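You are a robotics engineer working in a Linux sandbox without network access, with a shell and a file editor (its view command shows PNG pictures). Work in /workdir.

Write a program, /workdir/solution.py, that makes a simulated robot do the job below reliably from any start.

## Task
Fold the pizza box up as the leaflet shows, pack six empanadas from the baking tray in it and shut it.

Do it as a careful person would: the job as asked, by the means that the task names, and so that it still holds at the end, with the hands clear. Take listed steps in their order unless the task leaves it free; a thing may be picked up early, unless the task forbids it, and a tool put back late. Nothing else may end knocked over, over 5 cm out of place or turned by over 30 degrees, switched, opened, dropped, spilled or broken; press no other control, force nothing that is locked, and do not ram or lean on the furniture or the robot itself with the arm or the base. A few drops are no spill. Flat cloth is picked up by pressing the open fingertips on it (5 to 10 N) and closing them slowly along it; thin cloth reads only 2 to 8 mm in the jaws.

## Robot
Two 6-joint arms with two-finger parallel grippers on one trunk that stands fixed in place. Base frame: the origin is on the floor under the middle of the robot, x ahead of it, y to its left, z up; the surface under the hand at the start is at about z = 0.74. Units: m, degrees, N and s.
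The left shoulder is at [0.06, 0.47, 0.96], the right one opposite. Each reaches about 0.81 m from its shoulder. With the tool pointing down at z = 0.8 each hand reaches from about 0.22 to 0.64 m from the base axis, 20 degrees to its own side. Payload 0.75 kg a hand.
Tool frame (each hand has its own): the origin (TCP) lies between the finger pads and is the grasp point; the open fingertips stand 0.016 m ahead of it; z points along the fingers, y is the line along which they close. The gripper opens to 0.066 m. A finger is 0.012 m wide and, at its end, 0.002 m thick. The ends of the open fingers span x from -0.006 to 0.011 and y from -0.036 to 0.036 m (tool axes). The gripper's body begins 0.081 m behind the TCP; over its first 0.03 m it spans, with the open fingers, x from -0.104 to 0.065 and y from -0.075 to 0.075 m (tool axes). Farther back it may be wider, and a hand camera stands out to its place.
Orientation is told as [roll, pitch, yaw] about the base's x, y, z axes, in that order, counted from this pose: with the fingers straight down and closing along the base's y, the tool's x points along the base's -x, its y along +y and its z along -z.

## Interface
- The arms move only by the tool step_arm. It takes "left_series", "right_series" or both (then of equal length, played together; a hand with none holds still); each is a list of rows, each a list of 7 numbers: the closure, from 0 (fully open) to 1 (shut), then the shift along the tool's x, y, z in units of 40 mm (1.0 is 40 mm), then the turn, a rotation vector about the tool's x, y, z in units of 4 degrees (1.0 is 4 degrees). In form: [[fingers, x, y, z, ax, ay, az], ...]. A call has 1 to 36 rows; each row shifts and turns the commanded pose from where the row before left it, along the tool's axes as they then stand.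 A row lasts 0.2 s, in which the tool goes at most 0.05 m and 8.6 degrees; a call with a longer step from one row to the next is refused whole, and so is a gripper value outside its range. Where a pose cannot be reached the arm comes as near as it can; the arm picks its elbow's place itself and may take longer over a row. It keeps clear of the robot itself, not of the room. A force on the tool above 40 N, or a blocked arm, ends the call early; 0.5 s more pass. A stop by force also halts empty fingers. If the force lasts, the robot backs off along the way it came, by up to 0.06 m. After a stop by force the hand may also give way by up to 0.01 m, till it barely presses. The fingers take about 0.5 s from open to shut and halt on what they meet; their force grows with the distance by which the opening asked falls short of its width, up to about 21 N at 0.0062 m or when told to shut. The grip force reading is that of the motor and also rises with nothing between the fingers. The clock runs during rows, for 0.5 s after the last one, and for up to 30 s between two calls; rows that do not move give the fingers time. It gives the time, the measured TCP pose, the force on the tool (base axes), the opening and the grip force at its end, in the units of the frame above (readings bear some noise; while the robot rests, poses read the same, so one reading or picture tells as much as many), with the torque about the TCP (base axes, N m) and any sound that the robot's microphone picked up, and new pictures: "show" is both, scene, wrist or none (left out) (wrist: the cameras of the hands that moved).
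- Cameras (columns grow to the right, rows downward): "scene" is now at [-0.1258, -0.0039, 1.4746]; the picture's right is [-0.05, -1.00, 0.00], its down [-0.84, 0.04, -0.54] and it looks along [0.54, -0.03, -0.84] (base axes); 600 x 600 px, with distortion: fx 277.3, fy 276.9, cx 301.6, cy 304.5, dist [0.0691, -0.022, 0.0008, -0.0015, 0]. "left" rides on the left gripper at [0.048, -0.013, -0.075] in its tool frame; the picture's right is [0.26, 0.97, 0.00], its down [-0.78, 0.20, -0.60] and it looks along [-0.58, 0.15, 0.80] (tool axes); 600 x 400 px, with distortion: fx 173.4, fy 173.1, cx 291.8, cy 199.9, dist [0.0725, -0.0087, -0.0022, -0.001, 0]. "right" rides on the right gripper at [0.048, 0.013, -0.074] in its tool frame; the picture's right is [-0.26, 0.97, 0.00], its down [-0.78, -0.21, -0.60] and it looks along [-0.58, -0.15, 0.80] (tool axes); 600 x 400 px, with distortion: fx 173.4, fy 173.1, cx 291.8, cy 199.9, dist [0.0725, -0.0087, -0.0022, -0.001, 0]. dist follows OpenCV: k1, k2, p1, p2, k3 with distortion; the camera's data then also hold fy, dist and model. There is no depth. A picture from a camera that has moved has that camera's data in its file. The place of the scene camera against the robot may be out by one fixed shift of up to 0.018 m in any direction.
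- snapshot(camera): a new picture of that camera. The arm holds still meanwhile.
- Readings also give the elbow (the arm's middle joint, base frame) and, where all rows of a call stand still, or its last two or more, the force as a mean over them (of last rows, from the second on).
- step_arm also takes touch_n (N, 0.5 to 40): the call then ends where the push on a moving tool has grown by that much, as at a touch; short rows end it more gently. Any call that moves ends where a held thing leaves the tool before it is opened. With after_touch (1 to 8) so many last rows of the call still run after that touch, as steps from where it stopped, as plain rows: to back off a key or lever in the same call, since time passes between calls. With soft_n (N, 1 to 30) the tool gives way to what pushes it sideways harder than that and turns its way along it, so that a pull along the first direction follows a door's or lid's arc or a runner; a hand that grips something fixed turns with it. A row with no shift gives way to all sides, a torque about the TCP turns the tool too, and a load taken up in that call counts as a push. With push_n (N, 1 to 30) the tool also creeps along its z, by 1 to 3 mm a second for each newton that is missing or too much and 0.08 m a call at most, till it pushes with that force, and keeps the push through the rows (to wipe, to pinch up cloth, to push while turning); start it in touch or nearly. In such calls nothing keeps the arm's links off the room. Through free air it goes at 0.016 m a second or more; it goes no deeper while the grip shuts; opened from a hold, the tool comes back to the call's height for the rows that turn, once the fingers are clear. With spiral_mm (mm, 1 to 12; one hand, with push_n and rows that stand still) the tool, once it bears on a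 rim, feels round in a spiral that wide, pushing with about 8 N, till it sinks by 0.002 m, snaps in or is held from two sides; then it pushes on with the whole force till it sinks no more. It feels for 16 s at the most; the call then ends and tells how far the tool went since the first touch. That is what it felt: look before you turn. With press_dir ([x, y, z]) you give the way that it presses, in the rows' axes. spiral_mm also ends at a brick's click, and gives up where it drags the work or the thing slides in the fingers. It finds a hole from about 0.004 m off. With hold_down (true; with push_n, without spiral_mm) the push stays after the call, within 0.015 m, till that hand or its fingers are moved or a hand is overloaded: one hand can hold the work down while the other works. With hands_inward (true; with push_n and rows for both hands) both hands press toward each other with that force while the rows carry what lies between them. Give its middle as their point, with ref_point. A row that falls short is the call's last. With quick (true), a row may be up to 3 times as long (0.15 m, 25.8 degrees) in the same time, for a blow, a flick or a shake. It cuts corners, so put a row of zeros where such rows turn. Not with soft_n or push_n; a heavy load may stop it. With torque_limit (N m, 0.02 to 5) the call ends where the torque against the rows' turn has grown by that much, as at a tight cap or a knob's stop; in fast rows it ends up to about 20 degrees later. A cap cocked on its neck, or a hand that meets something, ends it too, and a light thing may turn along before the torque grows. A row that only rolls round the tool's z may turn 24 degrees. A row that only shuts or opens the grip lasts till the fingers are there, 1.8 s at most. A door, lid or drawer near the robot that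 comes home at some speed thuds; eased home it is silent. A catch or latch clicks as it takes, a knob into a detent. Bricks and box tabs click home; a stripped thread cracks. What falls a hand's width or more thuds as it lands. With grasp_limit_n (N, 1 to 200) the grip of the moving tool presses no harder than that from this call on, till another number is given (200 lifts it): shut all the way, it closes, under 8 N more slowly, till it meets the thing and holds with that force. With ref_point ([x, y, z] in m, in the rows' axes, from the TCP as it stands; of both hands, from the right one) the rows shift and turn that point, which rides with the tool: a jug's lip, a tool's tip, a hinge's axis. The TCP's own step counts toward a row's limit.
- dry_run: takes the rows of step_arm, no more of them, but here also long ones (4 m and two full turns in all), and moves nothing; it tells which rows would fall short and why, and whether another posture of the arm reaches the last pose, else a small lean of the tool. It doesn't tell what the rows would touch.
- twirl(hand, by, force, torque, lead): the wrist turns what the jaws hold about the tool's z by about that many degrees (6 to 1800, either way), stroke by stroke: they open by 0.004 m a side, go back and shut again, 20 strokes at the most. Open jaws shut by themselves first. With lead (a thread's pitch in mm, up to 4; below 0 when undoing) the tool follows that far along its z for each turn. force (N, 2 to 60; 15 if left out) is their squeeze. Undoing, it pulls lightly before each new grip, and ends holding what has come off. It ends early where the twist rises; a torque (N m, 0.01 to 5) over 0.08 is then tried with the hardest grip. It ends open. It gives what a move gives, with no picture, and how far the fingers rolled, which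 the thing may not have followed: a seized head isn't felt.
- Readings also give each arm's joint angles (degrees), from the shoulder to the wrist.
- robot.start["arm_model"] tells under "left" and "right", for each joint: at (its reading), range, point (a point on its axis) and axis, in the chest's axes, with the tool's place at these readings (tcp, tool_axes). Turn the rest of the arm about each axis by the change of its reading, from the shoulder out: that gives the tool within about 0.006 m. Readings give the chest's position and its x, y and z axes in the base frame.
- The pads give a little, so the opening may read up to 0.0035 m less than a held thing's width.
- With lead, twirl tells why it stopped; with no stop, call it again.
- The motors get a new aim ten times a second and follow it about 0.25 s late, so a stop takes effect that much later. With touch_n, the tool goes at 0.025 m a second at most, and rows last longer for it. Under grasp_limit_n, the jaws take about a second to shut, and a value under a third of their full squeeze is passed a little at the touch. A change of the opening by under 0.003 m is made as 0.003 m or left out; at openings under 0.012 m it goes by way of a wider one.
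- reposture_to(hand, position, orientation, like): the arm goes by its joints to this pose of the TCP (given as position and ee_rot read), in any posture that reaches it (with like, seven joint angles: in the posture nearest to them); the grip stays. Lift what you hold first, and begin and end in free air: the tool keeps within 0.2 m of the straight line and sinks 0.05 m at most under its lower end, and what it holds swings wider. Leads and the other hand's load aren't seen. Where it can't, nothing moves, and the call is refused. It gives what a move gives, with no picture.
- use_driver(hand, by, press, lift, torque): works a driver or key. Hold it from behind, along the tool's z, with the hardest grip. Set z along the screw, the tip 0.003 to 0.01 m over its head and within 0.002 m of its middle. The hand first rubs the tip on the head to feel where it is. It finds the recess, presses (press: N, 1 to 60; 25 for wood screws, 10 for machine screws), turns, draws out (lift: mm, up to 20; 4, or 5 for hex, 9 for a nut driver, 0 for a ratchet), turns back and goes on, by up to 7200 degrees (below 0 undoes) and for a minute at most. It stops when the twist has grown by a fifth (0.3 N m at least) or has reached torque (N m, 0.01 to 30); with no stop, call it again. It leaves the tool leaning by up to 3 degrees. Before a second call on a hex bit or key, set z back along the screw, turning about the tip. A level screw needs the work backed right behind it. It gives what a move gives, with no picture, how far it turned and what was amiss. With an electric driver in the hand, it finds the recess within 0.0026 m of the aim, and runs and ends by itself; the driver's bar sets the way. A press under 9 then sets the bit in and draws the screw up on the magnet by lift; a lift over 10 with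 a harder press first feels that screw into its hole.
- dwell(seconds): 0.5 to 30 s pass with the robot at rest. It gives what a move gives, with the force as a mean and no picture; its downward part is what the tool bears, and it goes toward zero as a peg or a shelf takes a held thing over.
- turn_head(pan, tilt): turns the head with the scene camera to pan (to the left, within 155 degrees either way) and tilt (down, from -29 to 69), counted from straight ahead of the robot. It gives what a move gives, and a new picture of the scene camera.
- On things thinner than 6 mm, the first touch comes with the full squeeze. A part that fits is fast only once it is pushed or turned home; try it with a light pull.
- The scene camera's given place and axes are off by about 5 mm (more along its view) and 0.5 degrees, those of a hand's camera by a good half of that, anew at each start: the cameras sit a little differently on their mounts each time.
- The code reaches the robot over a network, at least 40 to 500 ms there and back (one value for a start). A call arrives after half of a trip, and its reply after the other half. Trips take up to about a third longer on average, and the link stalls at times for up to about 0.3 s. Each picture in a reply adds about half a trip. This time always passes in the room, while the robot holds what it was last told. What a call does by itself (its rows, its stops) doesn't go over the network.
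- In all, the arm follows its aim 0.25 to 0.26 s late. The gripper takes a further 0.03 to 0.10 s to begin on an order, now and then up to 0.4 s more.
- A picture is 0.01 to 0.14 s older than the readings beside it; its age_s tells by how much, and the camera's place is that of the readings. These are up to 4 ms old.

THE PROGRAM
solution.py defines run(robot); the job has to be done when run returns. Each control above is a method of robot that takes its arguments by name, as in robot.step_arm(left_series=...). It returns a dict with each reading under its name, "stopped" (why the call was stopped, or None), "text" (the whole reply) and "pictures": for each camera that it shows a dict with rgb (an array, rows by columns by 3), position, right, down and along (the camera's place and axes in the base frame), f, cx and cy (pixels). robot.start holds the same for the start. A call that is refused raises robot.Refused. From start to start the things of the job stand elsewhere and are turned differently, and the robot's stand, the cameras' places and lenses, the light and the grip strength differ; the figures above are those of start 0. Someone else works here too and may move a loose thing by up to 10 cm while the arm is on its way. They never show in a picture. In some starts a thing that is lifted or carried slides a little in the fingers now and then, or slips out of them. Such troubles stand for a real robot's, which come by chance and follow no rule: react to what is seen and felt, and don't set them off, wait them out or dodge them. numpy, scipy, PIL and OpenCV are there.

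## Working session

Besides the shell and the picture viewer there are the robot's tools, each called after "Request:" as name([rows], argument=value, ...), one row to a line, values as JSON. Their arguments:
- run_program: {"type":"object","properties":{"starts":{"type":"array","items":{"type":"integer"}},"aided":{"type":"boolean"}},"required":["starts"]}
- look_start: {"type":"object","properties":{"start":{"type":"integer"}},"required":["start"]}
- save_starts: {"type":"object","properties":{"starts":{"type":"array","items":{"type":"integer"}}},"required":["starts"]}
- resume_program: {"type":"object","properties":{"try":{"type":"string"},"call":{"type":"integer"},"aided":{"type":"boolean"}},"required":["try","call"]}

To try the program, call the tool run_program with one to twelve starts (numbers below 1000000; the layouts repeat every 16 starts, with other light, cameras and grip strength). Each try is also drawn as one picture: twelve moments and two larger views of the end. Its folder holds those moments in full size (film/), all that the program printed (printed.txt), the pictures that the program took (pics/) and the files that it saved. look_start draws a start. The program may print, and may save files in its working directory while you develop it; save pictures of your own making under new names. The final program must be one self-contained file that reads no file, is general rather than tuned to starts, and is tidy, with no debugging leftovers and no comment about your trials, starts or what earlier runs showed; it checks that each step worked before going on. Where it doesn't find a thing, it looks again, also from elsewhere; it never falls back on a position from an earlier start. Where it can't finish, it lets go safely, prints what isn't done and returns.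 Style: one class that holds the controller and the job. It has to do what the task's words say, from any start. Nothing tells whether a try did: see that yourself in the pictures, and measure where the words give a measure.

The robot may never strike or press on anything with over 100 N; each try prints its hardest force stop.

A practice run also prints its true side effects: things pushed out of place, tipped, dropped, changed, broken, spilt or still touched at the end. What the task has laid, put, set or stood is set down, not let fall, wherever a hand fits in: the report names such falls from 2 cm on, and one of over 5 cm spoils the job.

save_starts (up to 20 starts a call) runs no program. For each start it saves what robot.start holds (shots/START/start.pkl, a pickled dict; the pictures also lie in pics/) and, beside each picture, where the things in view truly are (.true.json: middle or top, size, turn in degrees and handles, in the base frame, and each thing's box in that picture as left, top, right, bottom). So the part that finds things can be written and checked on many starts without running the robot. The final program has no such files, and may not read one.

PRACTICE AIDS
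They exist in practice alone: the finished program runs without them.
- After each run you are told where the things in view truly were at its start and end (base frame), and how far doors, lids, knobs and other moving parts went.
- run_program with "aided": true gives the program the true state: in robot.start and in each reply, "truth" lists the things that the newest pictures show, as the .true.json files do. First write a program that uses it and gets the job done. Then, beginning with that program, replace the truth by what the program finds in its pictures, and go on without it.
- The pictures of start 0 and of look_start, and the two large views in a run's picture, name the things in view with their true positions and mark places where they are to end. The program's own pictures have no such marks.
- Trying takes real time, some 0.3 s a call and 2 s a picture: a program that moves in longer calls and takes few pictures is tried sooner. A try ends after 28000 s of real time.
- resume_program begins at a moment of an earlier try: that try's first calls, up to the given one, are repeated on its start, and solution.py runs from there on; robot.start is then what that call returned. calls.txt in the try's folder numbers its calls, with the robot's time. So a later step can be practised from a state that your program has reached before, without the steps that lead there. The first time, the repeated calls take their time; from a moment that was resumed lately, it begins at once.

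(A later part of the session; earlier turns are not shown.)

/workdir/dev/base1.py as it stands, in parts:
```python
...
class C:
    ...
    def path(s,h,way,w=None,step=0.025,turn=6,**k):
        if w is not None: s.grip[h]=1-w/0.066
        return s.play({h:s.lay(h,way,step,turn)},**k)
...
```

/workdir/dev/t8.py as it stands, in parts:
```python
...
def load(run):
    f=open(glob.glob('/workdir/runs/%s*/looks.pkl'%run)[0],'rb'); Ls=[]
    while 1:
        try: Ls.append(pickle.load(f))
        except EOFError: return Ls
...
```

```bash
cd /workdir; cat src/c_core.py src/d_look.py src/i_job.py src/z_run.py
```

```text
class GiveUp(Exception):
    pass


class Job:
    def __init__(self, robot):
        self.robot, self.now = robot, robot.start
        self.x = np.r_[0.42, -0.1, np.zeros(64)]
        self.jaws = {h: self.now[h + '_opening'] for h in SIDE}
        self.cmd = {h: self.read(h) for h in SIDE}
        self.aim, self.way, self.bias, self.load = {}, {}, {}, {}
        self.casts = {name: [] for name in MOUNT}
        self.pinched = self.taken = self.why = None
        self.adrift = set(SIDE)
        self.clicks = self.share = 0
        self.slots = [(x, y, lean) for y, lean in ((-0.045, 20), (0.035, 8)) for x in (0.056, 0, -0.054)]
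        for h in SIDE:
            self.resync(h)

    # ---- arms
    def read(self, h):
        return (np.array(self.now[h + '_position']),
                Rot.from_euler('xyz', self.now[h + '_ee_rot'], degrees=True).as_matrix() @ DOWN)

    def joints(self, h):
        a, s = np.radians(self.now[h + '_joint angles']), SIDE[h]
        q = ik(h, *self.read(h))
        if q is None:
            q = np.array([s * a[0], a[1], a[3] - np.pi / 2, s * a[4], a[5], s * a[6]])
        return q + self.x[OFFSET[h]]

    def pose(self, h):
        return fk(h, self.joints(h))

    def point(self, h, t):
        p, R = self.pose(h)
        return p + R @ t

    def width(self, h):
        return self.now[h + '_opening']

    def force(self, h):
        return np.array(self.now[h + '_wrist_force'])

    def resync(self, h):
        q = self.joints(h)
        give, asked = yielding(h, q), ik(h, *self.cmd[h])
        self.aim[h], self.bias[h], self.load[h] = fk(h, q), np.zeros(6), (np.zeros(3), tip())
        self.way[h] = np.zeros(6) if asked is None else np.clip(
            (asked + self.x[OFFSET[h]] + give - q) / (PLAY + 0.4 * abs(give)), -1, 1)

    def reposture(self, h, p, R):
        q, s = ik(h, np.array(p, float), R) - self.x[OFFSET[h]], SIDE[h]
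        p, R = fk(h, q)
        like = np.degrees([s * q[0], q[1], 0, q[2] + np.pi / 2, s * q[3], q[4], s * q[5]])
        self.now = self.robot.reposture_to(hand=h, position=p.tolist(), like=like.tolist(),
                                           orientation=Rot.from_matrix(R @ DOWN).as_euler('xyz', degrees=True).tolist())
        self.cmd[h] = p, R
        self.adrift.discard(h)
        self.resync(h)

    def lay(self, h, poses, jaws=None, load=None, step=0.025, turn=6, rows=1):
        """Commanded poses and openings that bring the soft arm through the poses, bearing the load at the last."""
        path, last = [], self.aim[h]
        jaws = np.broadcast_to(self.jaws[h] if jaws is None else jaws, len(poses))
        ramp, width = np.ndim(jaws.base) > 0, self.jaws[h]
        for pose, w in zip(poses, jaws):
            part = between(last, pose, step, turn, rows)
            path += zip(part, np.linspace(width if ramp else w, w, len(part) + 1)[1:])
            last, width = pose, w
        load, old = load or (np.zeros(3), self.load[h][1]), self.load[h]
        plan, q0, cmd = [], ik(h, *self.aim[h]), self.cmd[h]
        for i, (pose, w) in enumerate(path):
            q, f = ik(h, *pose), (i + 1) / len(path)
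            if q is None:
                raise GiveUp('a place is out of reach')
            self.way[h], q0 = np.clip(self.way[h] + (q - q0) / np.radians(0.25), -1, 1), q
            give = yielding(h, q, (old[0] + (load[0] - old[0]) * f, old[1] + (load[1] - old[1]) * f))
            nxt = fk(h, q - self.x[OFFSET[h]] - give + (PLAY + 0.4 * abs(give)) * self.way[h] + self.bias[h])
            plan += [(c, w) for c in between(cmd, nxt, 0.048, 8.4)]
            cmd = nxt
        self.aim[h], self.load[h] = last, load
        return plan

    def play(self, plans, **options):
        n = max(map(len, plans.values()))
        for i in range(0, n, 36):
            series, past = {}, {}
            for h, plan in plans.items():
                (p, R), rows = self.cmd[h], []
                past[h] = [(self.cmd[h], self.jaws[h])] + (plan + [plan[-1]] * n)[i:min(n, i + 36)]
                for (p2, R2), w in past[h][1:]:
                    turn = np.degrees(Rot.from_matrix(R.T @ R2).as_rotvec())
                    rows.append(np.r_[np.clip(1 - w / WIDE, 0, 1), R.T @ (p2 - p) / 0.04, turn / 4].tolist())
                    p, R = p2, R2
                series[h + '_series'], (self.cmd[h], self.jaws[h]) = rows, past[h][-1]
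            self.now = self.robot.step_arm(**series, **options)
            self.clicks += sum(line.count('click') for line in self.now['text'].split('\n') if 'heard' in line)
            self.adrift |= {h for h in SIDE if np.linalg.norm(self.force(h)) > 38.5}
            why = self.now['stopped']
            if why:
                row = re.search(r'row (\d+)', why)
                for h in plans:
                    self.jaws[h] = past[h][min(int(row[1]), len(past[h]) - 1) if row else 1][1]
                self.halted(plans)
                self.why = why
                return False
        return True

    def halted(self, moved):
        """A stop sets both arms' commands to about where they are: a hand that only pressed has to press again."""
        pressing = {h: (self.aim[h], self.load[h]) for h in SIDE if h not in moved and self.load[h][0].any()}
        for h in SIDE:
            self.cmd[h] = self.read(h)
            self.adrift.add(h)
            self.resync(h)
        for h, (pose, load) in pressing.items():
            self.go(h, pose, load=load, rows=2)

    def go(self, h, *poses, jaws=None, load=None, step=0.025, turn=6, rows=1, **options):
        return self.play({h: self.lay(h, poses, jaws, load, step, turn, rows)}, **options)

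    def grip(self, h, width, **options):
        return self.play({h: [(self.cmd[h], width)]}, **options)

    def settle(self, h, within=0.001, tries=3):
        """Takes out what the joints' friction has left between the pose aimed at and the one read."""
        for _ in range(tries):
            if np.linalg.norm(self.aim[h][0] - self.pose(h)[0]) < within:
                return
            error = ik(h, *self.aim[h]) - self.joints(h)
            large = abs(error) > np.radians([0.08, 0.08, 0.1, 0.2, 0.2, 0.4])
            self.bias[h] += np.where(large, 0.8 * error, 0)
            self.way[h] = np.where(large, np.sign(error), self.way[h])
            self.go(h, self.aim[h], load=self.load[h])

    def travel(self, h, pose, jaws=None):
        """A move through free air, joint by joint."""
        if not reachable(h, pose):
            raise GiveUp('a place is out of reach')
        if h in self.adrift:
            self.reposture(h, *self.aim[h])
        a, b = ik(h, *self.aim[h]), ik(h, *pose)
        n = int(abs(b - a).max() / 0.11) + 1
        self.go(h, *[fk(h, a + (b - a) * (k + 1) / n) for k in range(n)], jaws=jaws, step=0.045, turn=8.2)

    def rise(self, h, z=0.86):
        p, R = self.aim[h]
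        if p[2] < z - 0.005:
            self.go(h, (p + Z * 0.004, R), nearest(h, (np.r_[p[:2], z], R)))

    def over(self, h, pose, z=0.86, jaws=None):
        """Goes to a pose by way of the height z, unless it is close by."""
        p, R = pose
        if np.linalg.norm((p - self.aim[h][0])[:2]) > 0.035 or np.trace(R.T @ self.aim[h][1]) < 2.5 or h in self.adrift:
            self.rise(h, z)
            self.travel(h, nearest(h, (np.r_[p[:2], max(z, p[2])], R)), jaws)
        self.go(h, pose, jaws=jaws)

    def park(self, h):
        self.rise(h, 0.88)
        self.travel(h, (np.array([0.33, -0.53 * SIDE[h], 1.0]), DOWN), WIDE)

    # ---- seeing
    def view(self, name):
        self.now = {**self.now, **self.robot.snapshot(camera=name)}
        shot = name, self.now['pictures'][name], self.read(name) if name in SIDE else None
        if len(self.casts[name]) < 5:
            self.casts[name].append(colour_cast(prepare(*shot), self.x))
        return prepare(*shot, np.median(self.casts[name]))

    def box(self):
        return np.r_[self.x[:2], TABLE + self.x[3]], spin(2, self.x[2])

    def spot(self, x, y, z):
        c, B = self.box()
        return c + B @ [x, y, z]

    def angle(self, name):
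        return np.degrees(self.x[ANGLE[name]])

    def survey(self):
        """Finds the blank, then uses it as a target to learn the errors of the joints and cameras."""
        for h in SIDE:
            self.park(h)
        spread = np.zeros(66)
        spread[3], spread[MOUNT['scene']] = 0.001, [0.012] * 3 + [0.01] * 3
        for h in SIDE:
            spread[OFFSET[h]], spread[MOUNT[h]] = np.radians([1.4, 0.8, 0.8, 2.5, 2.5, 2.5]), [0.003] * 3 + [0.004] * 3
        cov = self.anchor(np.diag(spread ** 2))
        for h in ('right', 'left'):
            good = 0
            for x, y, z, out, aside, yaw in VIEWS[h]:
                p = self.spot(x, y, z)
                R = tool(-Z, np.cross(Z, p - shoulder(h)))
                R = rot(-R[:, 0], aside) @ rot(R[:, 1], -out) @ rot(Z, yaw) @ R
                if not reachable(h, (p, R)):
                    continue
                self.travel(h, (p, R))
                guess, known, share = match([self.view(h)], self.x, cov)
                if share > 0.5:
                    self.x, cov, good = guess, known, good + 1
                else:
                    cov = self.anchor(cov)
            self.resync(h)
            self.park(h)
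            if good < 5:
                raise GiveUp(f'the {h} hand camera does not show the blank well enough')
        scene, spread[:42] = self.view('scene'), 0
        for _ in range(2):
            guess, _, share = match([scene], self.x, np.diag(spread ** 2))
            if share > 0.5 and np.linalg.norm((guess - self.x)[MOUNT['scene']][:3]) < 0.03:
                self.x = guess

    def anchor(self, cov):
        """Finds the blank afresh with the head, keeping what is known of the robot."""
        cov = cov.copy()
        cov[:3], cov[:, :3] = 0, 0
        cov[:3, :3] = np.diag([0.015, 0.015, 0.05]) ** 2
        for pan in (0, -25, 25, 0):
            self.robot.turn_head(pan=pan, tilt=55)
            scene = self.view('scene')
            guess, known, share = match([scene], locate(scene, self.x, np.radians(np.arange(-180, 180, 4))), cov)
            if share > 0.4:
                self.x = guess
                return known
        raise GiveUp('the blank is not in sight')

    def look(self, *hands, guesses=()):
        """Measures the box anew; guesses tell how the creases that have been worked on may now stand."""
        views = [self.view(name) for name in ('scene',) + hands]
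        cov = np.diag(np.r_[0.012, 0.012, 0.04, 0, np.where(abs(self.x[4:18]) > 0.1, 0.03, 0), np.zeros(48)] ** 2)
        guess, _, share = match(views, self.x, cov, guesses)
        if share < 0.5:
            start = locate(views[0], self.x, self.x[2] + np.radians(np.arange(-48, 49, 3)))
            guess, _, share = max((guess, _, share), match(views, start, cov, guesses), key=lambda m: m[2])
        if share > 0.33:
            self.x = guess
        self.share = share
        return share > 0.33

    def expect(self, name, angle, low, high):
        """Notes where a crease should now stand, and gives guesses over the range in which it may."""
        self.x[ANGLE[name]] = np.radians(angle)
        return [{name: a} for a in np.linspace(low, high, int((high - low) / 9) + 2)]

    def hover(self, h, place, guesses=(), z=0.86, jaws=WIDE):
        """Brings a hand to a pose that goes with the box, looks from there, and follows if the box has gone."""
        for _ in range(4):
            pose = place()
            self.over(h, nearest(h, pose), z, jaws)
            if not self.look(h, guesses=guesses):
                self.rise(h, 0.94)
                if not self.look(h, guesses=guesses):
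                    self.park(h)
                    self.look(h, guesses=guesses)
            elif np.linalg.norm(place()[0] - pose[0]) < 0.04:
                return
        raise GiveUp('the box is not where it should be')

    # ---- the job
    def side_walls(self):
        self.crease(('side', -1), 0, 87, (0.412, -0.175))
        self.crease(('side', 1), 0, 87, (0.4, -0.175))

    def front_edge(self):
        self.crease('top', -0.02, 9, (0.37, -0.18))
        self.bring(0.378, -0.113)

    def front_ears(self):
        self.front_edge()
        for s in (1, -1):
            stood = self.x[ANGLE['side', s]]
            self.clamp('right', s)
            self.sweep('left', ('front ear', s), 88)
            self.release('right')
            self.x[ANGLE['side', s]] = stood

    def steady_front(self, guesses=()):
        self.park('left')
        if guesses:
            self.rise('right')
            self.look('right', guesses=guesses)
        self.bring(0.375, -0.115)
        self.hold('right', -0.02, -0.015, 32)
        self.hover('left', lambda: at(self.front(-0.085, 0.095), self.hinge('front', 0)[4](-25)), guesses)

    def raise_front(self):
        for attempt in range(4):
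            if attempt:
                self.park('left')
                self.x[[ANGLE['top'], ANGLE['inner']]] = 0
                self.front_edge()
            self.steady_front()
            self.scoop('left')
            self.look('left', guesses=self.expect('front', 39, 0, 54))
            if self.angle('front') > 20:
                return
        raise GiveUp('the front does not come up')

    def lock_front(self):
        names = 'front', 'top', 'inner'
        states = [dict(zip(names, s)) for s in [(90, 80, 100), (54, 55, 60), (54, 55, 44), (54, 55, 28), (54, 35, 10),
                                                (54, 20, 35), (54, 10, 5), (42, 55, 44), (42, 35, 10), (42, 5, 8)]]
        for attempt in range(4):
            if attempt or not self.load['right'][0].any():
                self.steady_front(states)
            if self.angle('front') < 80:
                self.clicks = 0
            if not self.stand('left', 'right'):
                continue
            doubled = self.roll('left', 'right')
            self.park('right')
            self.x[[ANGLE[k] for k in names]] = np.radians(list(states[0 if doubled else 2].values()))
            self.look('left', guesses=states if doubled else states[1:])
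            for k, x in enumerate((0, 0, 0.055, -0.055, 0)):
                if self.angle('front') > 80 and (k == 0 or self.clicks < 2):
                    if k:
                        self.coax('left', x)
                        self.look('left', guesses=states)
                    self.seat('left', x)
                    self.look('left', guesses=states)
            if self.angle('front') > 80 and self.clicks >= 2:
                for name in names + (('side', 1), ('side', -1), ('front ear', 1), ('front ear', -1)):
                    self.x[ANGLE[name]] = np.radians(90)
                return
        raise GiveUp('the front wall does not lock')

    def back_ears(self):
        self.bring(0.375, -0.115)
        self.hold('left', 0, 0.05, 30)
        for s in (1, -1):
            self.sweep('right', ('back ear', s), 90)
        self.park('left')

    def lid_flaps(self):
        self.crease(('wing', -1), -0.27, 88, (0.395, -0.05))
        self.crease(('wing', 1), -0.25, 88, (0.385, -0.04))
        self.crease('flap', 0, 58, (0.365, -0.04))

    def back_wall(self):
        states = [dict(back=back, lid=lid)
                  for back, lid in ((30, 0), (20, 0), (15, 8), (8, 16), (0, 22), (9, 0), (0, 0))]
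        for attempt in range(3):
            if attempt and self.angle('back') + self.angle('lid') < 8:
                self.x[[ANGLE['back'], ANGLE['lid']]] = 0
                self.back_ears()
                self.lid_flaps()
            if self.angle('back') + self.angle('lid') < 8:
                self.bring(0.355, -0.015)
                self.rise('right', 0.88)
                self.go('right', nearest('right', (self.aim['right'][0] - Y * 0.1, self.aim['right'][1])))
            self.hold('left', 0, -0.01, 30)
            self.hoist('right')
            self.rise('left')
            self.x[ANGLE['back']] *= 0.7
            self.look('right', guesses=states)
            if self.angle('back') > 9 and self.angle('back') + self.angle('lid') > 12:
                self.park('right')
                return
        raise GiveUp('the lid does not come up')

    def pack(self):
        h, missed = 'left', []
        for attempt in range(20):
            self.park(h)
            self.look()
            outside, cover = self.stock(h, 'scene')
            inside = cover((0, 0), 0.1)
            self.note('stock %d/%.1f' % (len(outside), inside))
            if inside > (4.5 if not self.slots else 5.3 if not outside else 5.9):
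                return
            if not outside and self.slots:
                x, y = ((0, 0.2), (0.05, 0.32), (-0.03, 0.1))[attempt % 3]
                self.over(h, nearest(h, at(self.spot(x, y, 0.18), DOWN)))
                outside = self.stock(h, h)[0]
            if not outside or not self.slots:
                self.robot.turn_head(pan=(20, -15, 0)[attempt % 3], tilt=55)
                continue
            slot = min(self.slots, key=lambda s: max(cover(s[:2], (0.016, 0.028)), 0.15))
            misses = lambda e: sum(np.linalg.norm(e[0] - p) < 0.02 for p in missed)
            pick = min(outside, key=lambda e: np.linalg.norm(e[0] - shoulder(h)) + misses(e))
            foot = self.take(h, *pick, slot[2], misses(pick))
            if foot is not None and self.put(h, foot, *slot):
                self.slots.remove(slot)
            else:
                missed.append(pick[0])
        raise GiveUp('not all six are in the box')

    def shut(self):
        names = 'back', 'lid', 'flap'
        states = [dict(zip(names, s)) for s in [(90, 90, 90), (88, 80, 80), (88, 68, 65), (90, 57, 60), (88, 48, 60),
                                                (75, 55, 60), (60, 48, 60), (50, 40, 60), (35, 25, 60), (18, 0, 60),
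                                                (5, 20, 60)]]

        def inspect(*expected):
            self.x[[ANGLE[k] for k in names]] = np.radians(expected)
            self.hover('left', lambda: at(self.front(-0.06, 0.15), self.hinge('front', 0)[4](-25)), states, 0.9)
            return self.angle('back') + self.angle('lid')
        for _ in range(3):
            self.swing('right', 'left')
            if inspect(90, 57, 60) > 130 and self.angle('back') > 76:
                self.tuck('left', 'right')
            else:
                p, R = self.aim['right']
                self.go('right', (p - self.box()[1] @ Y * 0.22 + Z * 0.02, R), step=0.012)
                self.park('right')
            done = any(inspect(*expected) > 174 and self.share > share
                       for expected, share in (((90, 90, 90), 0.62), ((52, 45, 60), 0.55)))
            self.park('left')
            if done:
                return
        raise GiveUp('the lid does not stay shut')

    def steps(self):
        return [('find the blank', self.survey), ('fold the side walls up', self.side_walls),
                ('fold the front ears in', self.front_ears), ('fold the front wall up', self.raise_front),
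                ('lock the inner wall', self.lock_front), ('fold the back ears in', self.back_ears),
                ('fold the wings and the flap up', self.lid_flaps), ('fold the back wall up', self.back_wall),
                ('pack the empanadas', self.pack), ('shut the lid', self.shut)]

    def let_go(self):
        """Sets down what is held and takes both hands clear."""
        for h in SIDE:
            try:
                if self.taken and self.taken[0] == h and self.width(h) > 0.015 > self.jaws[h]:
                    self.over(h, self.taken[1], 0.87)
                self.go(h, self.aim[h], rows=2)
                self.grip(h, min(WIDE, self.width(h) + 0.014), grasp_limit_n=200)
                self.park(h)
            except (GiveUp, self.robot.Refused):
                self.reposture(h, np.array([0.33, -0.53 * SIDE[h], 1.0]), DOWN)
        self.taken = None

    def work(self):
        """Takes the steps in their order; after a setback it lets go and takes that step up again."""
        steps, setbacks = self.steps(), 0
        while steps and setbacks < 6:
            what, step = steps[0]
            try:
                step()
            except (GiveUp, self.robot.Refused, ValueError, TypeError) as trouble:
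                print(f'Could not {what}: {trouble}.')
                self.let_go()
                setbacks += 1
            else:
                print(f'Done at {self.now["time"]:.0f} s: {what}.')
                steps.pop(0)
        if steps:
            print('Not done: ' + ', '.join(what for what, _ in steps) + '.')


def run(robot):
    Job(robot).work()
```

```bash
cd /workdir; ls runs/092_start146/pics | wc -l; ls runs/092_start146/pics | tail -70 | tr '\n' ' '; python3 - <<'E'
import json,glob
for f in sorted(glob.glob('/workdir/runs/092_start146/pics/*.json'))[-80:-30]:
    d=json.load(open(f)); print(f.split('/')[-1], {k:d[k] for k in d if k in('position','time','age_s')})
E
```

```text
424
671_scene.json 671_scene.png 672_right.json 672_right.png 688_scene.json 688_scene.png 689_right.json 689_right.png 705_scene.json 705_scene.png 706_right.json 706_right.png 724_scene.json 724_scene.png 725_right.json 725_right.png 747_scene.json 747_scene.png 748_right.json 748_right.png 769_scene.json 769_scene.png 770_right.json 770_right.png 786_scene.json 786_scene.png 787_right.json 787_right.png 807_scene.json 807_scene.png 808_right.json 808_right.png 827_scene.json 827_scene.png 828_right.json 828_right.png 832_scene.json 832_scene.png 833_right.json 833_right.png 850_scene.json 850_scene.png 851_right.json 851_right.png 868_scene.json 868_scene.png 869_right.json 869_right.png 890_scene.json 890_scene.png 891_right.json 891_right.png 908_scene.json 908_scene.png 909_right.json 909_right.png 928_scene.json 928_scene.png 929_right.json 929_right.png 953_scene.json 953_scene.png 954_right.json 954_right.png 976_scene.json 976_scene.png 977_right.json 977_right.png 999_scene.json 999_scene.png 387_right.json {'position': [0.3053, 0.0039, 0.9068], 'age_s': 0.033}
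399_scene.json {'position': [-0.1225, 0.0, 1.478], 'age_s': 0.025}
400_right.json {'position': [0.3545, -0.0595, 0.9011], 'age_s': 0.038}
404_scene.json {'position': [-0.1225, 0.0, 1.478], 'age_s': 0.042}
405_right.json {'position': [0.4621, -0.2191, 0.9097], 'age_s': 0.044}
414_scene.json {'position': [-0.1226, 0.0, 1.478], 'age_s': 0.028}
415_left.json {'position': [0.3965, 0.074, 0.9012], 'age_s': 0.026}
423_scene.json {'position': [-0.1226, 0.0, 1.478], 'age_s': 0.015}
424_left.json {'position': [0.3968, 0.0803, 0.9022], 'age_s': 0.033}
430_scene.json {'position': [-0.1225, 0.0, 1.478], 'age_s': 0.031}
431_right.json {'position': [0.2509, -0.2428, 0.9076], 'age_s': 0.033}
440_scene.json {'position': [-0.1225, 0.0, 1.478], 'age_s': 0.044}
441_left.json {'position': [0.2359, 0.0714, 0.9279], 'age_s': 0.019}
449_scene.json {'position': [-0.1226, 0.0, 1.478], 'age_s': 0.047}
450_left.json {'position': [0.2331, 0.0685, 0.9264], 'age_s': 0.021}
458_scene.json {'position': [-0.1225, 0.0, 1.478], 'age_s': 0.036}
459_right.json {'position': [0.3016, -0.1679, 0.8997], 'age_s': 0.038}
466_scene.json {'position': [-0.1228, 0.0, 1.478], 'age_s': 0.034}
467_left.json {'position': [0.3019, 0.1019, 0.9362], 'age_s': 0.032}
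478_scene.json {'position': [-0.1228, 0.0, 1.478], 'age_s': 0.039}
479_left.json {'position': [0.3004, 0.0674, 0.9806], 'age_s': 0.037}
503_scene.json {'position': [-0.1226, 0.0001, 1.478], 'age_s': 0.037}
504_right.json {'position': [0.2531, -0.245, 0.9062], 'age_s': 0.05}
552_scene.json {'position': [-0.1225, 0.0, 1.478], 'age_s': 0.022}
553_left.json {'position': [0.3035, -0.03, 0.9623], 'age_s': 0.04}
562_scene.json {'position': [-0.1225, 0.0, 1.478], 'age_s': 0.017}
563_left.json {'position': [0.344, 0.0359, 0.9346], 'age_s': 0.025}
573_scene.json {'position': [-0.1225, 0.0, 1.478], 'age_s': 0.021}
574_right.json {'position': [0.2976, -0.4314, 0.904], 'age_s': 0.034}
577_scene.json {'position': [-0.1225, 0.0, 1.478], 'age_s': 0.031}
578_left.json {'position': [0.3302, -0.0387, 0.9139], 'age_s': 0.029}
586_scene.json {'position': [-0.1228, 0.0, 1.478], 'age_s': 0.036}
587_right.json {'position': [0.4232, -0.2788, 0.923], 'age_s': 0.018}
595_scene.json {'position': [-0.1228, 0.0, 1.478], 'age_s': 0.025}
596_right.json {'position': [0.415, -0.2716, 0.921], 'age_s': 0.051}
599_scene.json {'position': [-0.1228, 0.0, 1.478], 'age_s': 0.028}
600_right.json {'position': [0.2426, -0.2941, 0.9247], 'age_s': 0.021}
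608_scene.json {'position': [-0.1228, 0.0, 1.478], 'age_s': 0.031}
609_right.json {'position': [0.2401, -0.295, 0.9213], 'age_s': 0.047}
614_scene.json {'position': [-0.1225, 0.0, 1.478], 'age_s': 0.038}
615_right.json {'position': [0.2647, -0.4366, 0.9112], 'age_s': 0.04}
629_scene.json {'position': [-0.1225, 0.0, 1.478], 'age_s': 0.021}
630_right.json {'position': [0.2785, -0.3577, 0.9099], 'age_s': 0.047}
653_scene.json {'position': [-0.1225, 0.0, 1.478], 'age_s': 0.041}
654_right.json {'position': [0.274, -0.3668, 0.9073], 'age_s': 0.044}
671_scene.json {'position': [-0.1225, 0.0, 1.478], 'age_s': 0.043}
672_right.json {'position': [0.2857, -0.3661, 0.9095], 'age_s': 0.026}
688_scene.json {'position': [-0.1225, 0.0, 1.478], 'age_s': 0.041}
689_right.json {'position': [0.289, -0.3649, 0.9106], 'age_s': 0.033}
705_scene.json {'position': [-0.1225, 0.0, 1.478], 'age_s': 0.048}
```

```bash
cd /workdir; python3 - <<'E'
from PIL import Image
import glob,os
d='runs/092_start146/pics/'
fs=[f for f in glob.glob(d+'*.png') if 1204<=int(os.path.basename(f).split('_')[0])<=1254]
fs.sort(key=lambda f:int(os.path.basename(f).split('_')[0]))
print([os.path.basename(f) for f in fs])
L=[f for f in fs if 'left' in f]
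W=Image.new('RGB',(1800,1200))
from PIL import ImageDraw
for i,f in enumerate(L[:9]):
    im=Image.open(f).convert('RGB'); ImageDraw.Draw(im).text((5,5),os.path.basename(f),fill=(255,255,0))
    W.paste(im,((i%3)*600,(i//3)*400))
W.save('/tmp/a.png')
E
```

```text
['1205_scene.png', '1206_right.png', '1219_scene.png', '1220_right.png', '1224_scene.png', '1225_scene.png', '1228_left.png', '1230_left.png', '1240_scene.png', '1241_left.png', '1250_scene.png', '1251_scene.png', '1254_left.png']
```

View /tmp/a.png

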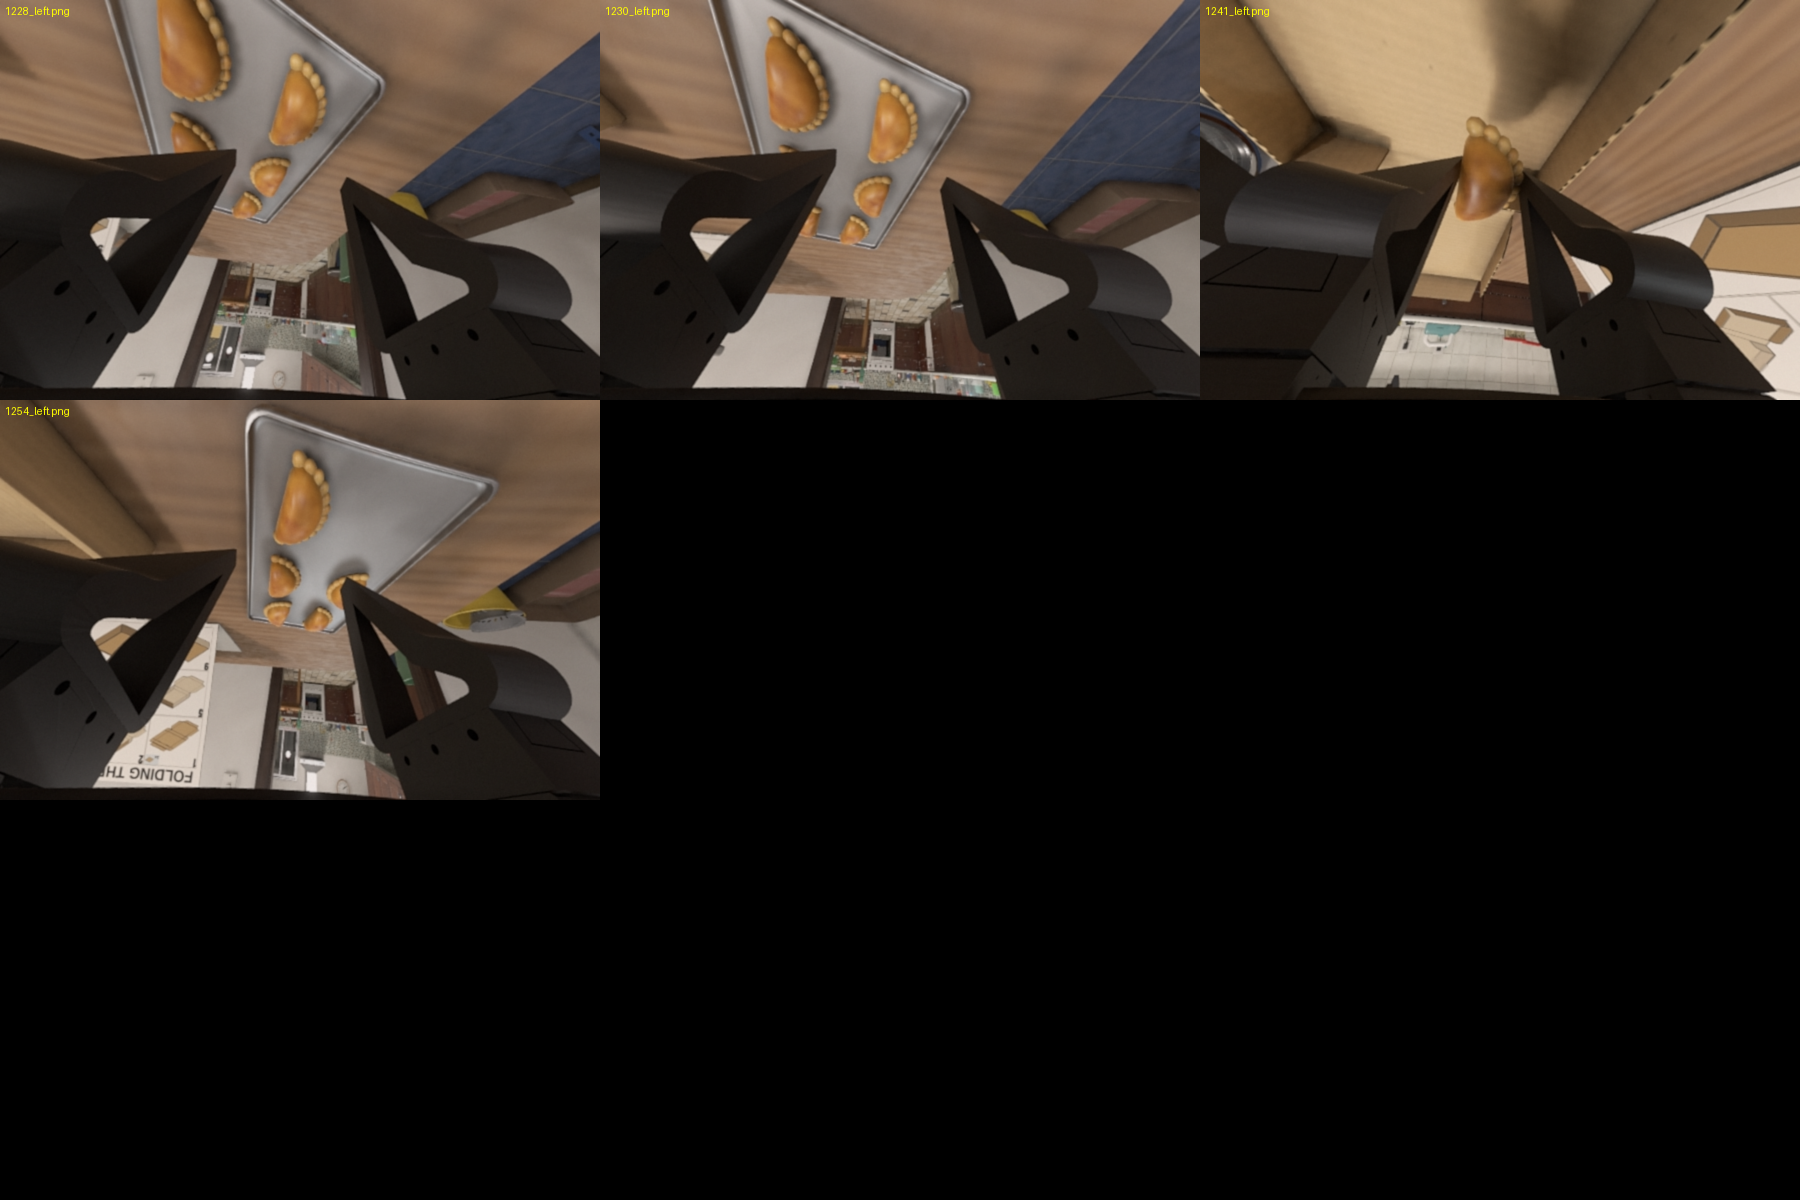

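```bash
cd /workdir; python3 - <<'E'
from PIL import Image, ImageDraw
import glob,os,json
d='runs/092_start146/pics/'
fs=[f for f in glob.glob(d+'*.png') if 1250<=int(os.path.basename(f).split('_')[0])<=1300]
fs.sort(key=lambda f:int(os.path.basename(f).split('_')[0]))
print([os.path.basename(f) for f in fs])
W=Image.new('RGB',(1800,1200))
k=0
for f in fs:
    im=Image.open(f).convert('RGB')
    if 'scene' in f: im=im.crop((150,220,390,380)).resize((600,400),Image.LANCZOS)
    ImageDraw.Draw(im).text((5,5),os.path.basename(f),fill=(255,255,0))
    n=int(os.path.basename(f).split('_')[0])
    if n in (1250,1251) : continue
    if k<9: W.paste(im,((k%3)*600,(k//3)*400)); k+=1
    print(os.path.basename(f), json.load(open(f[:-3]+'json'))['position'])
W.save('/tmp/a.png')
E
```

```text
['1250_scene.png', '1251_scene.png', '1254_left.png', '1256_left.png', '1266_scene.png', '1267_left.png', '1271_scene.png', '1272_scene.png', '1275_left.png', '1277_left.png', '1287_scene.png', '1288_left.png', '1297_scene.png', '1298_scene.png']
1254_left.png [0.3329, 0.2655, 0.8909]
1256_left.png [0.3461, 0.2721, 0.9003]
1266_scene.png [-0.1225, 0.0, 1.478]
1267_left.png [0.3352, 0.0143, 0.9013]
1271_scene.png [-0.1225, 0.0, 1.478]
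1272_scene.png [-0.1225, 0.0, 1.478]
1275_left.png [0.4377, 0.3119, 0.8913]
1277_left.png [0.4358, 0.3122, 0.8896]
1287_scene.png [-0.1225, 0.0, 1.478]
1288_left.png [0.3288, 0.0175, 0.8919]
1297_scene.png [-0.1225, 0.0, 1.478]
1298_scene.png [-0.1225, 0.0, 1.478]
```

View /tmp/a.png

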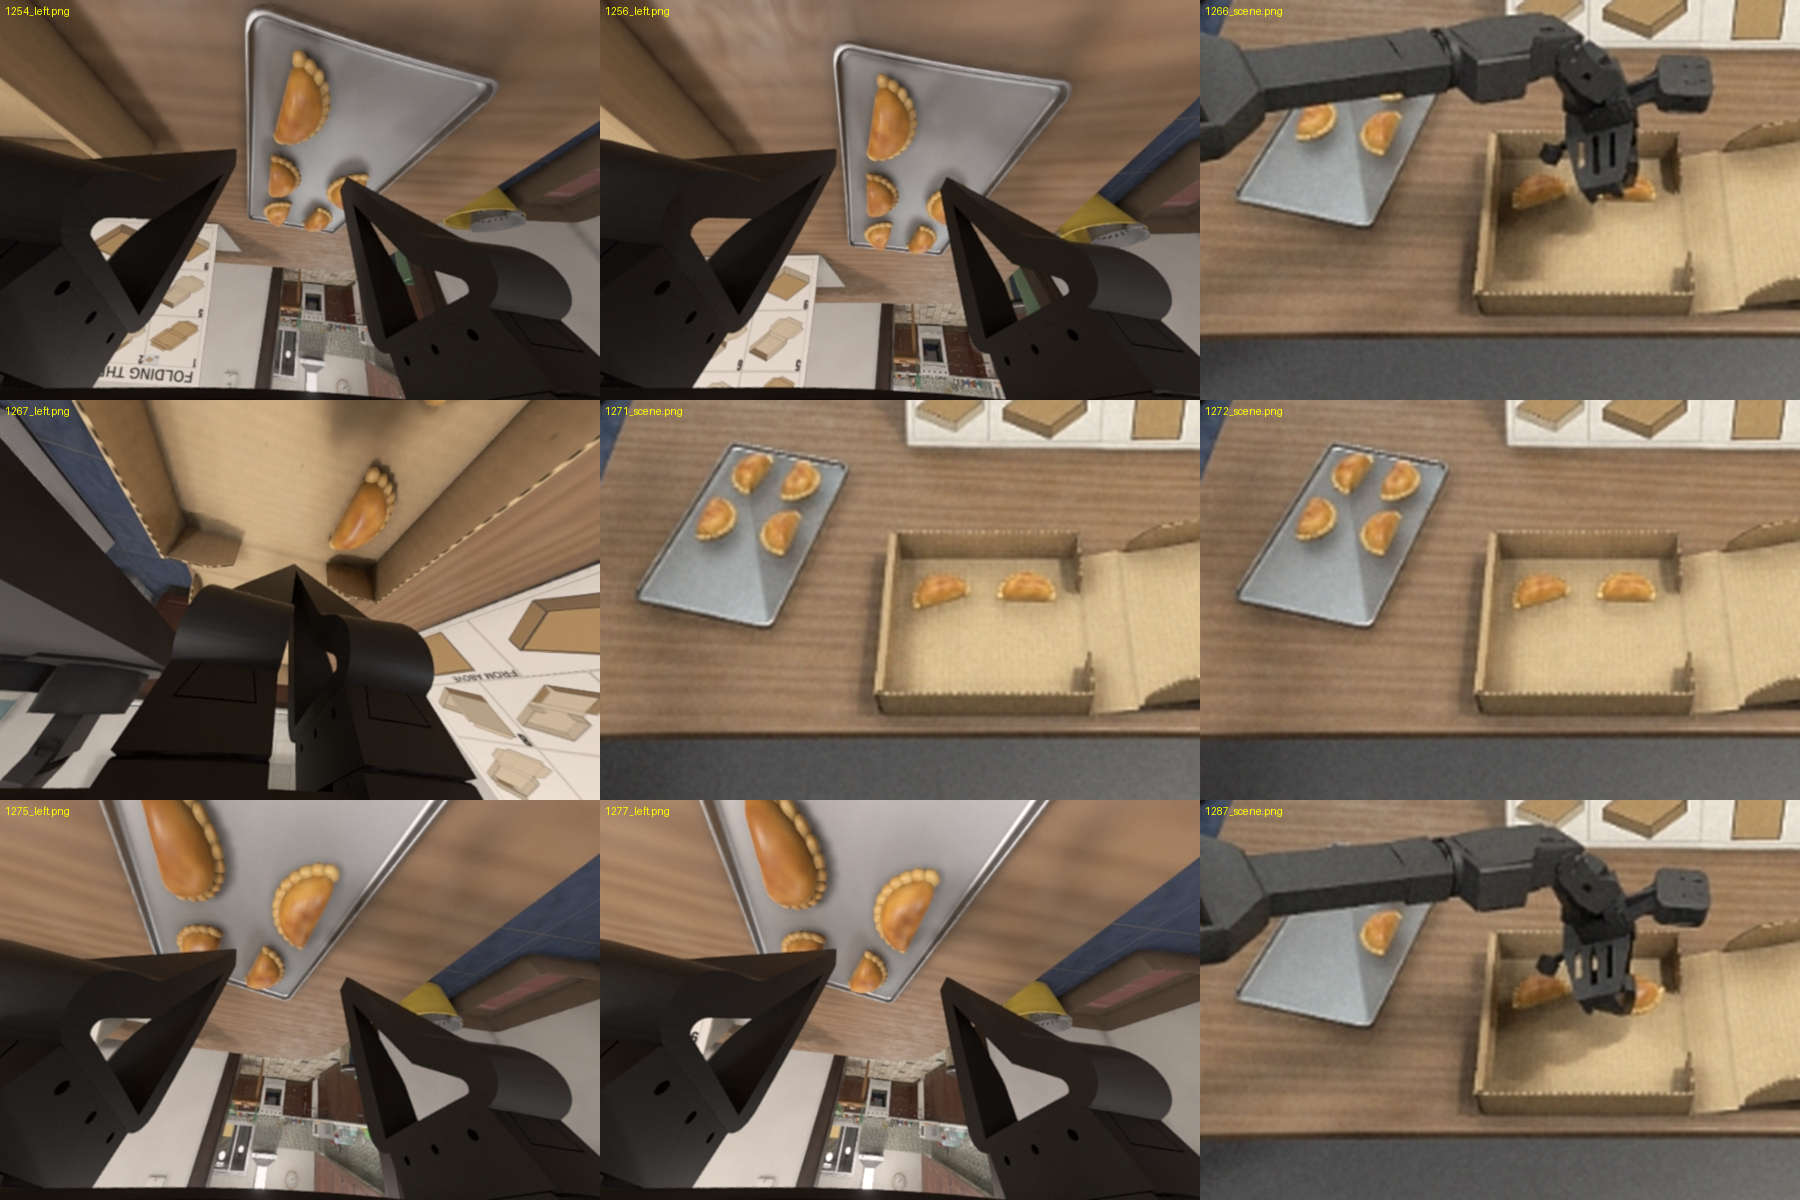

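```bash
cd /workdir; ls runs/092_start147/film; python3 - <<'E'
from PIL import Image, ImageDraw
import glob,os,json,re
W=Image.new('RGB',(1920,1280))
for i,d in enumerate(sorted(glob.glob('runs/092_start*'))):
    fs=sorted(glob.glob(d+'/pics/*_scene.png'),key=lambda f:int(os.path.basename(f).split('_')[0]))
    num=lambda f:int(os.path.basename(f).split('_')[0])
    # last pair of consecutive scene pictures = the final count in pack
    pair=[f for f,g in zip(fs,fs[1:]) if num(g)==num(f)+1][-1]
    end=sorted(glob.glob(d+'/film/*'))
    end=[e for e in end if 'scene' in e or True]
    im=Image.open(pair).convert('RGB').crop((140,220,440,420)).resize((480,320),Image.LANCZOS)
    ImageDraw.Draw(im).text((5,5),d[-3:],fill=(255,255,0))
    W.paste(im,((i%4)*480,(i//4)*320))
W.crop((0,0,1920,960)).save('/tmp/a.png')
E
```

```text
00_0s.png
01_396s.png
02_803s.png
03_1027s.png
04_1359s.png
05_1493s.png
06_1540s.png
07_1613s.png
08_1684s.png
09_1744s.png
10_1765s.png
11_1845s.png
```

View /tmp/a.png

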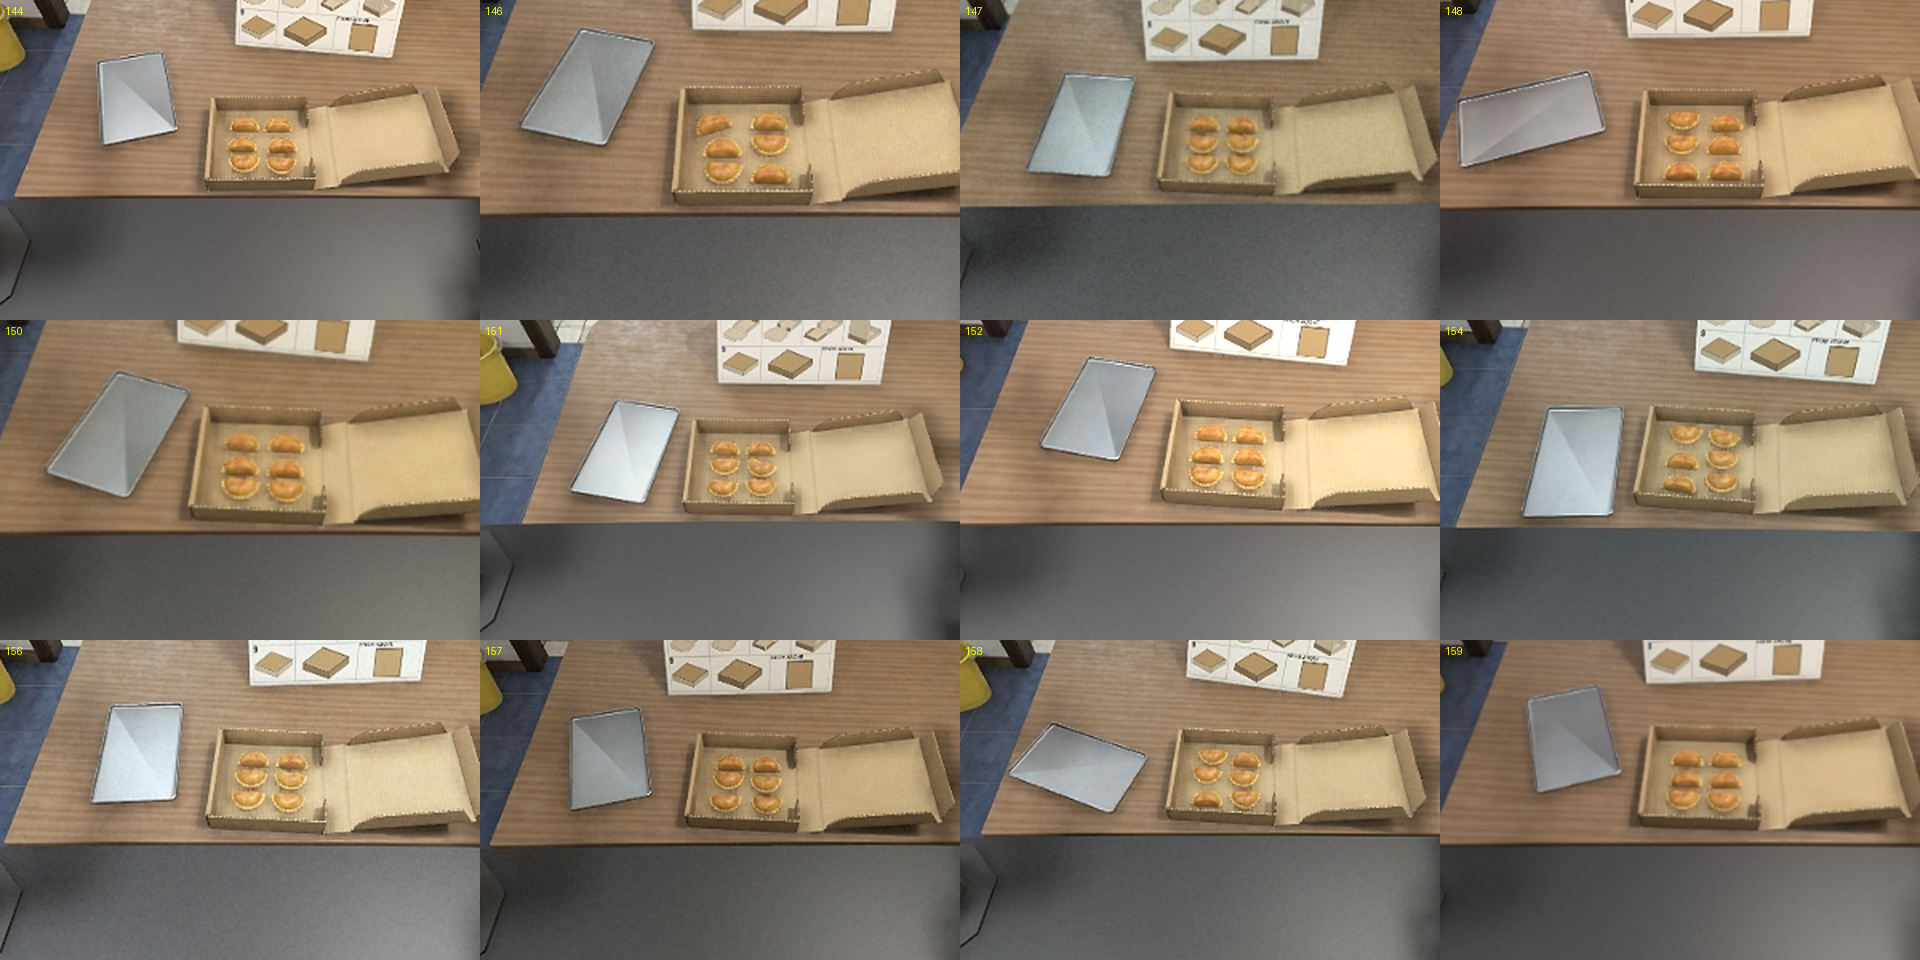

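```bash
cd /workdir; python3 - <<'E'
from PIL import Image, ImageDraw
import glob,os,json,re
W=Image.new('RGB',(1920,1280))
for i,d in enumerate(sorted(glob.glob('runs/092_start*'))):
    fs=sorted(glob.glob(d+'/pics/*_left.png'),key=lambda f:int(os.path.basename(f).split('_')[0]))
    end=sorted(glob.glob(d+'/film/*'))[-1]
    im=Image.open(end).convert('RGB'); s=im.size[0]/600
    im=im.crop((int(230*s),int(260*s),int(380*s),int(410*s))).resize((320,320),Image.LANCZOS)
    ImageDraw.Draw(im).text((5,5),d[-3:],fill=(255,255,0))
    W.paste(im,((i%3)*640,(i//3)*320))
    W.paste(Image.open(fs[-1]).convert('RGB').crop((120,0,440,320)),((i%3)*640+320,(i//3)*320))
W.save('/tmp/a.png')
E
```

```text
(no output)
```

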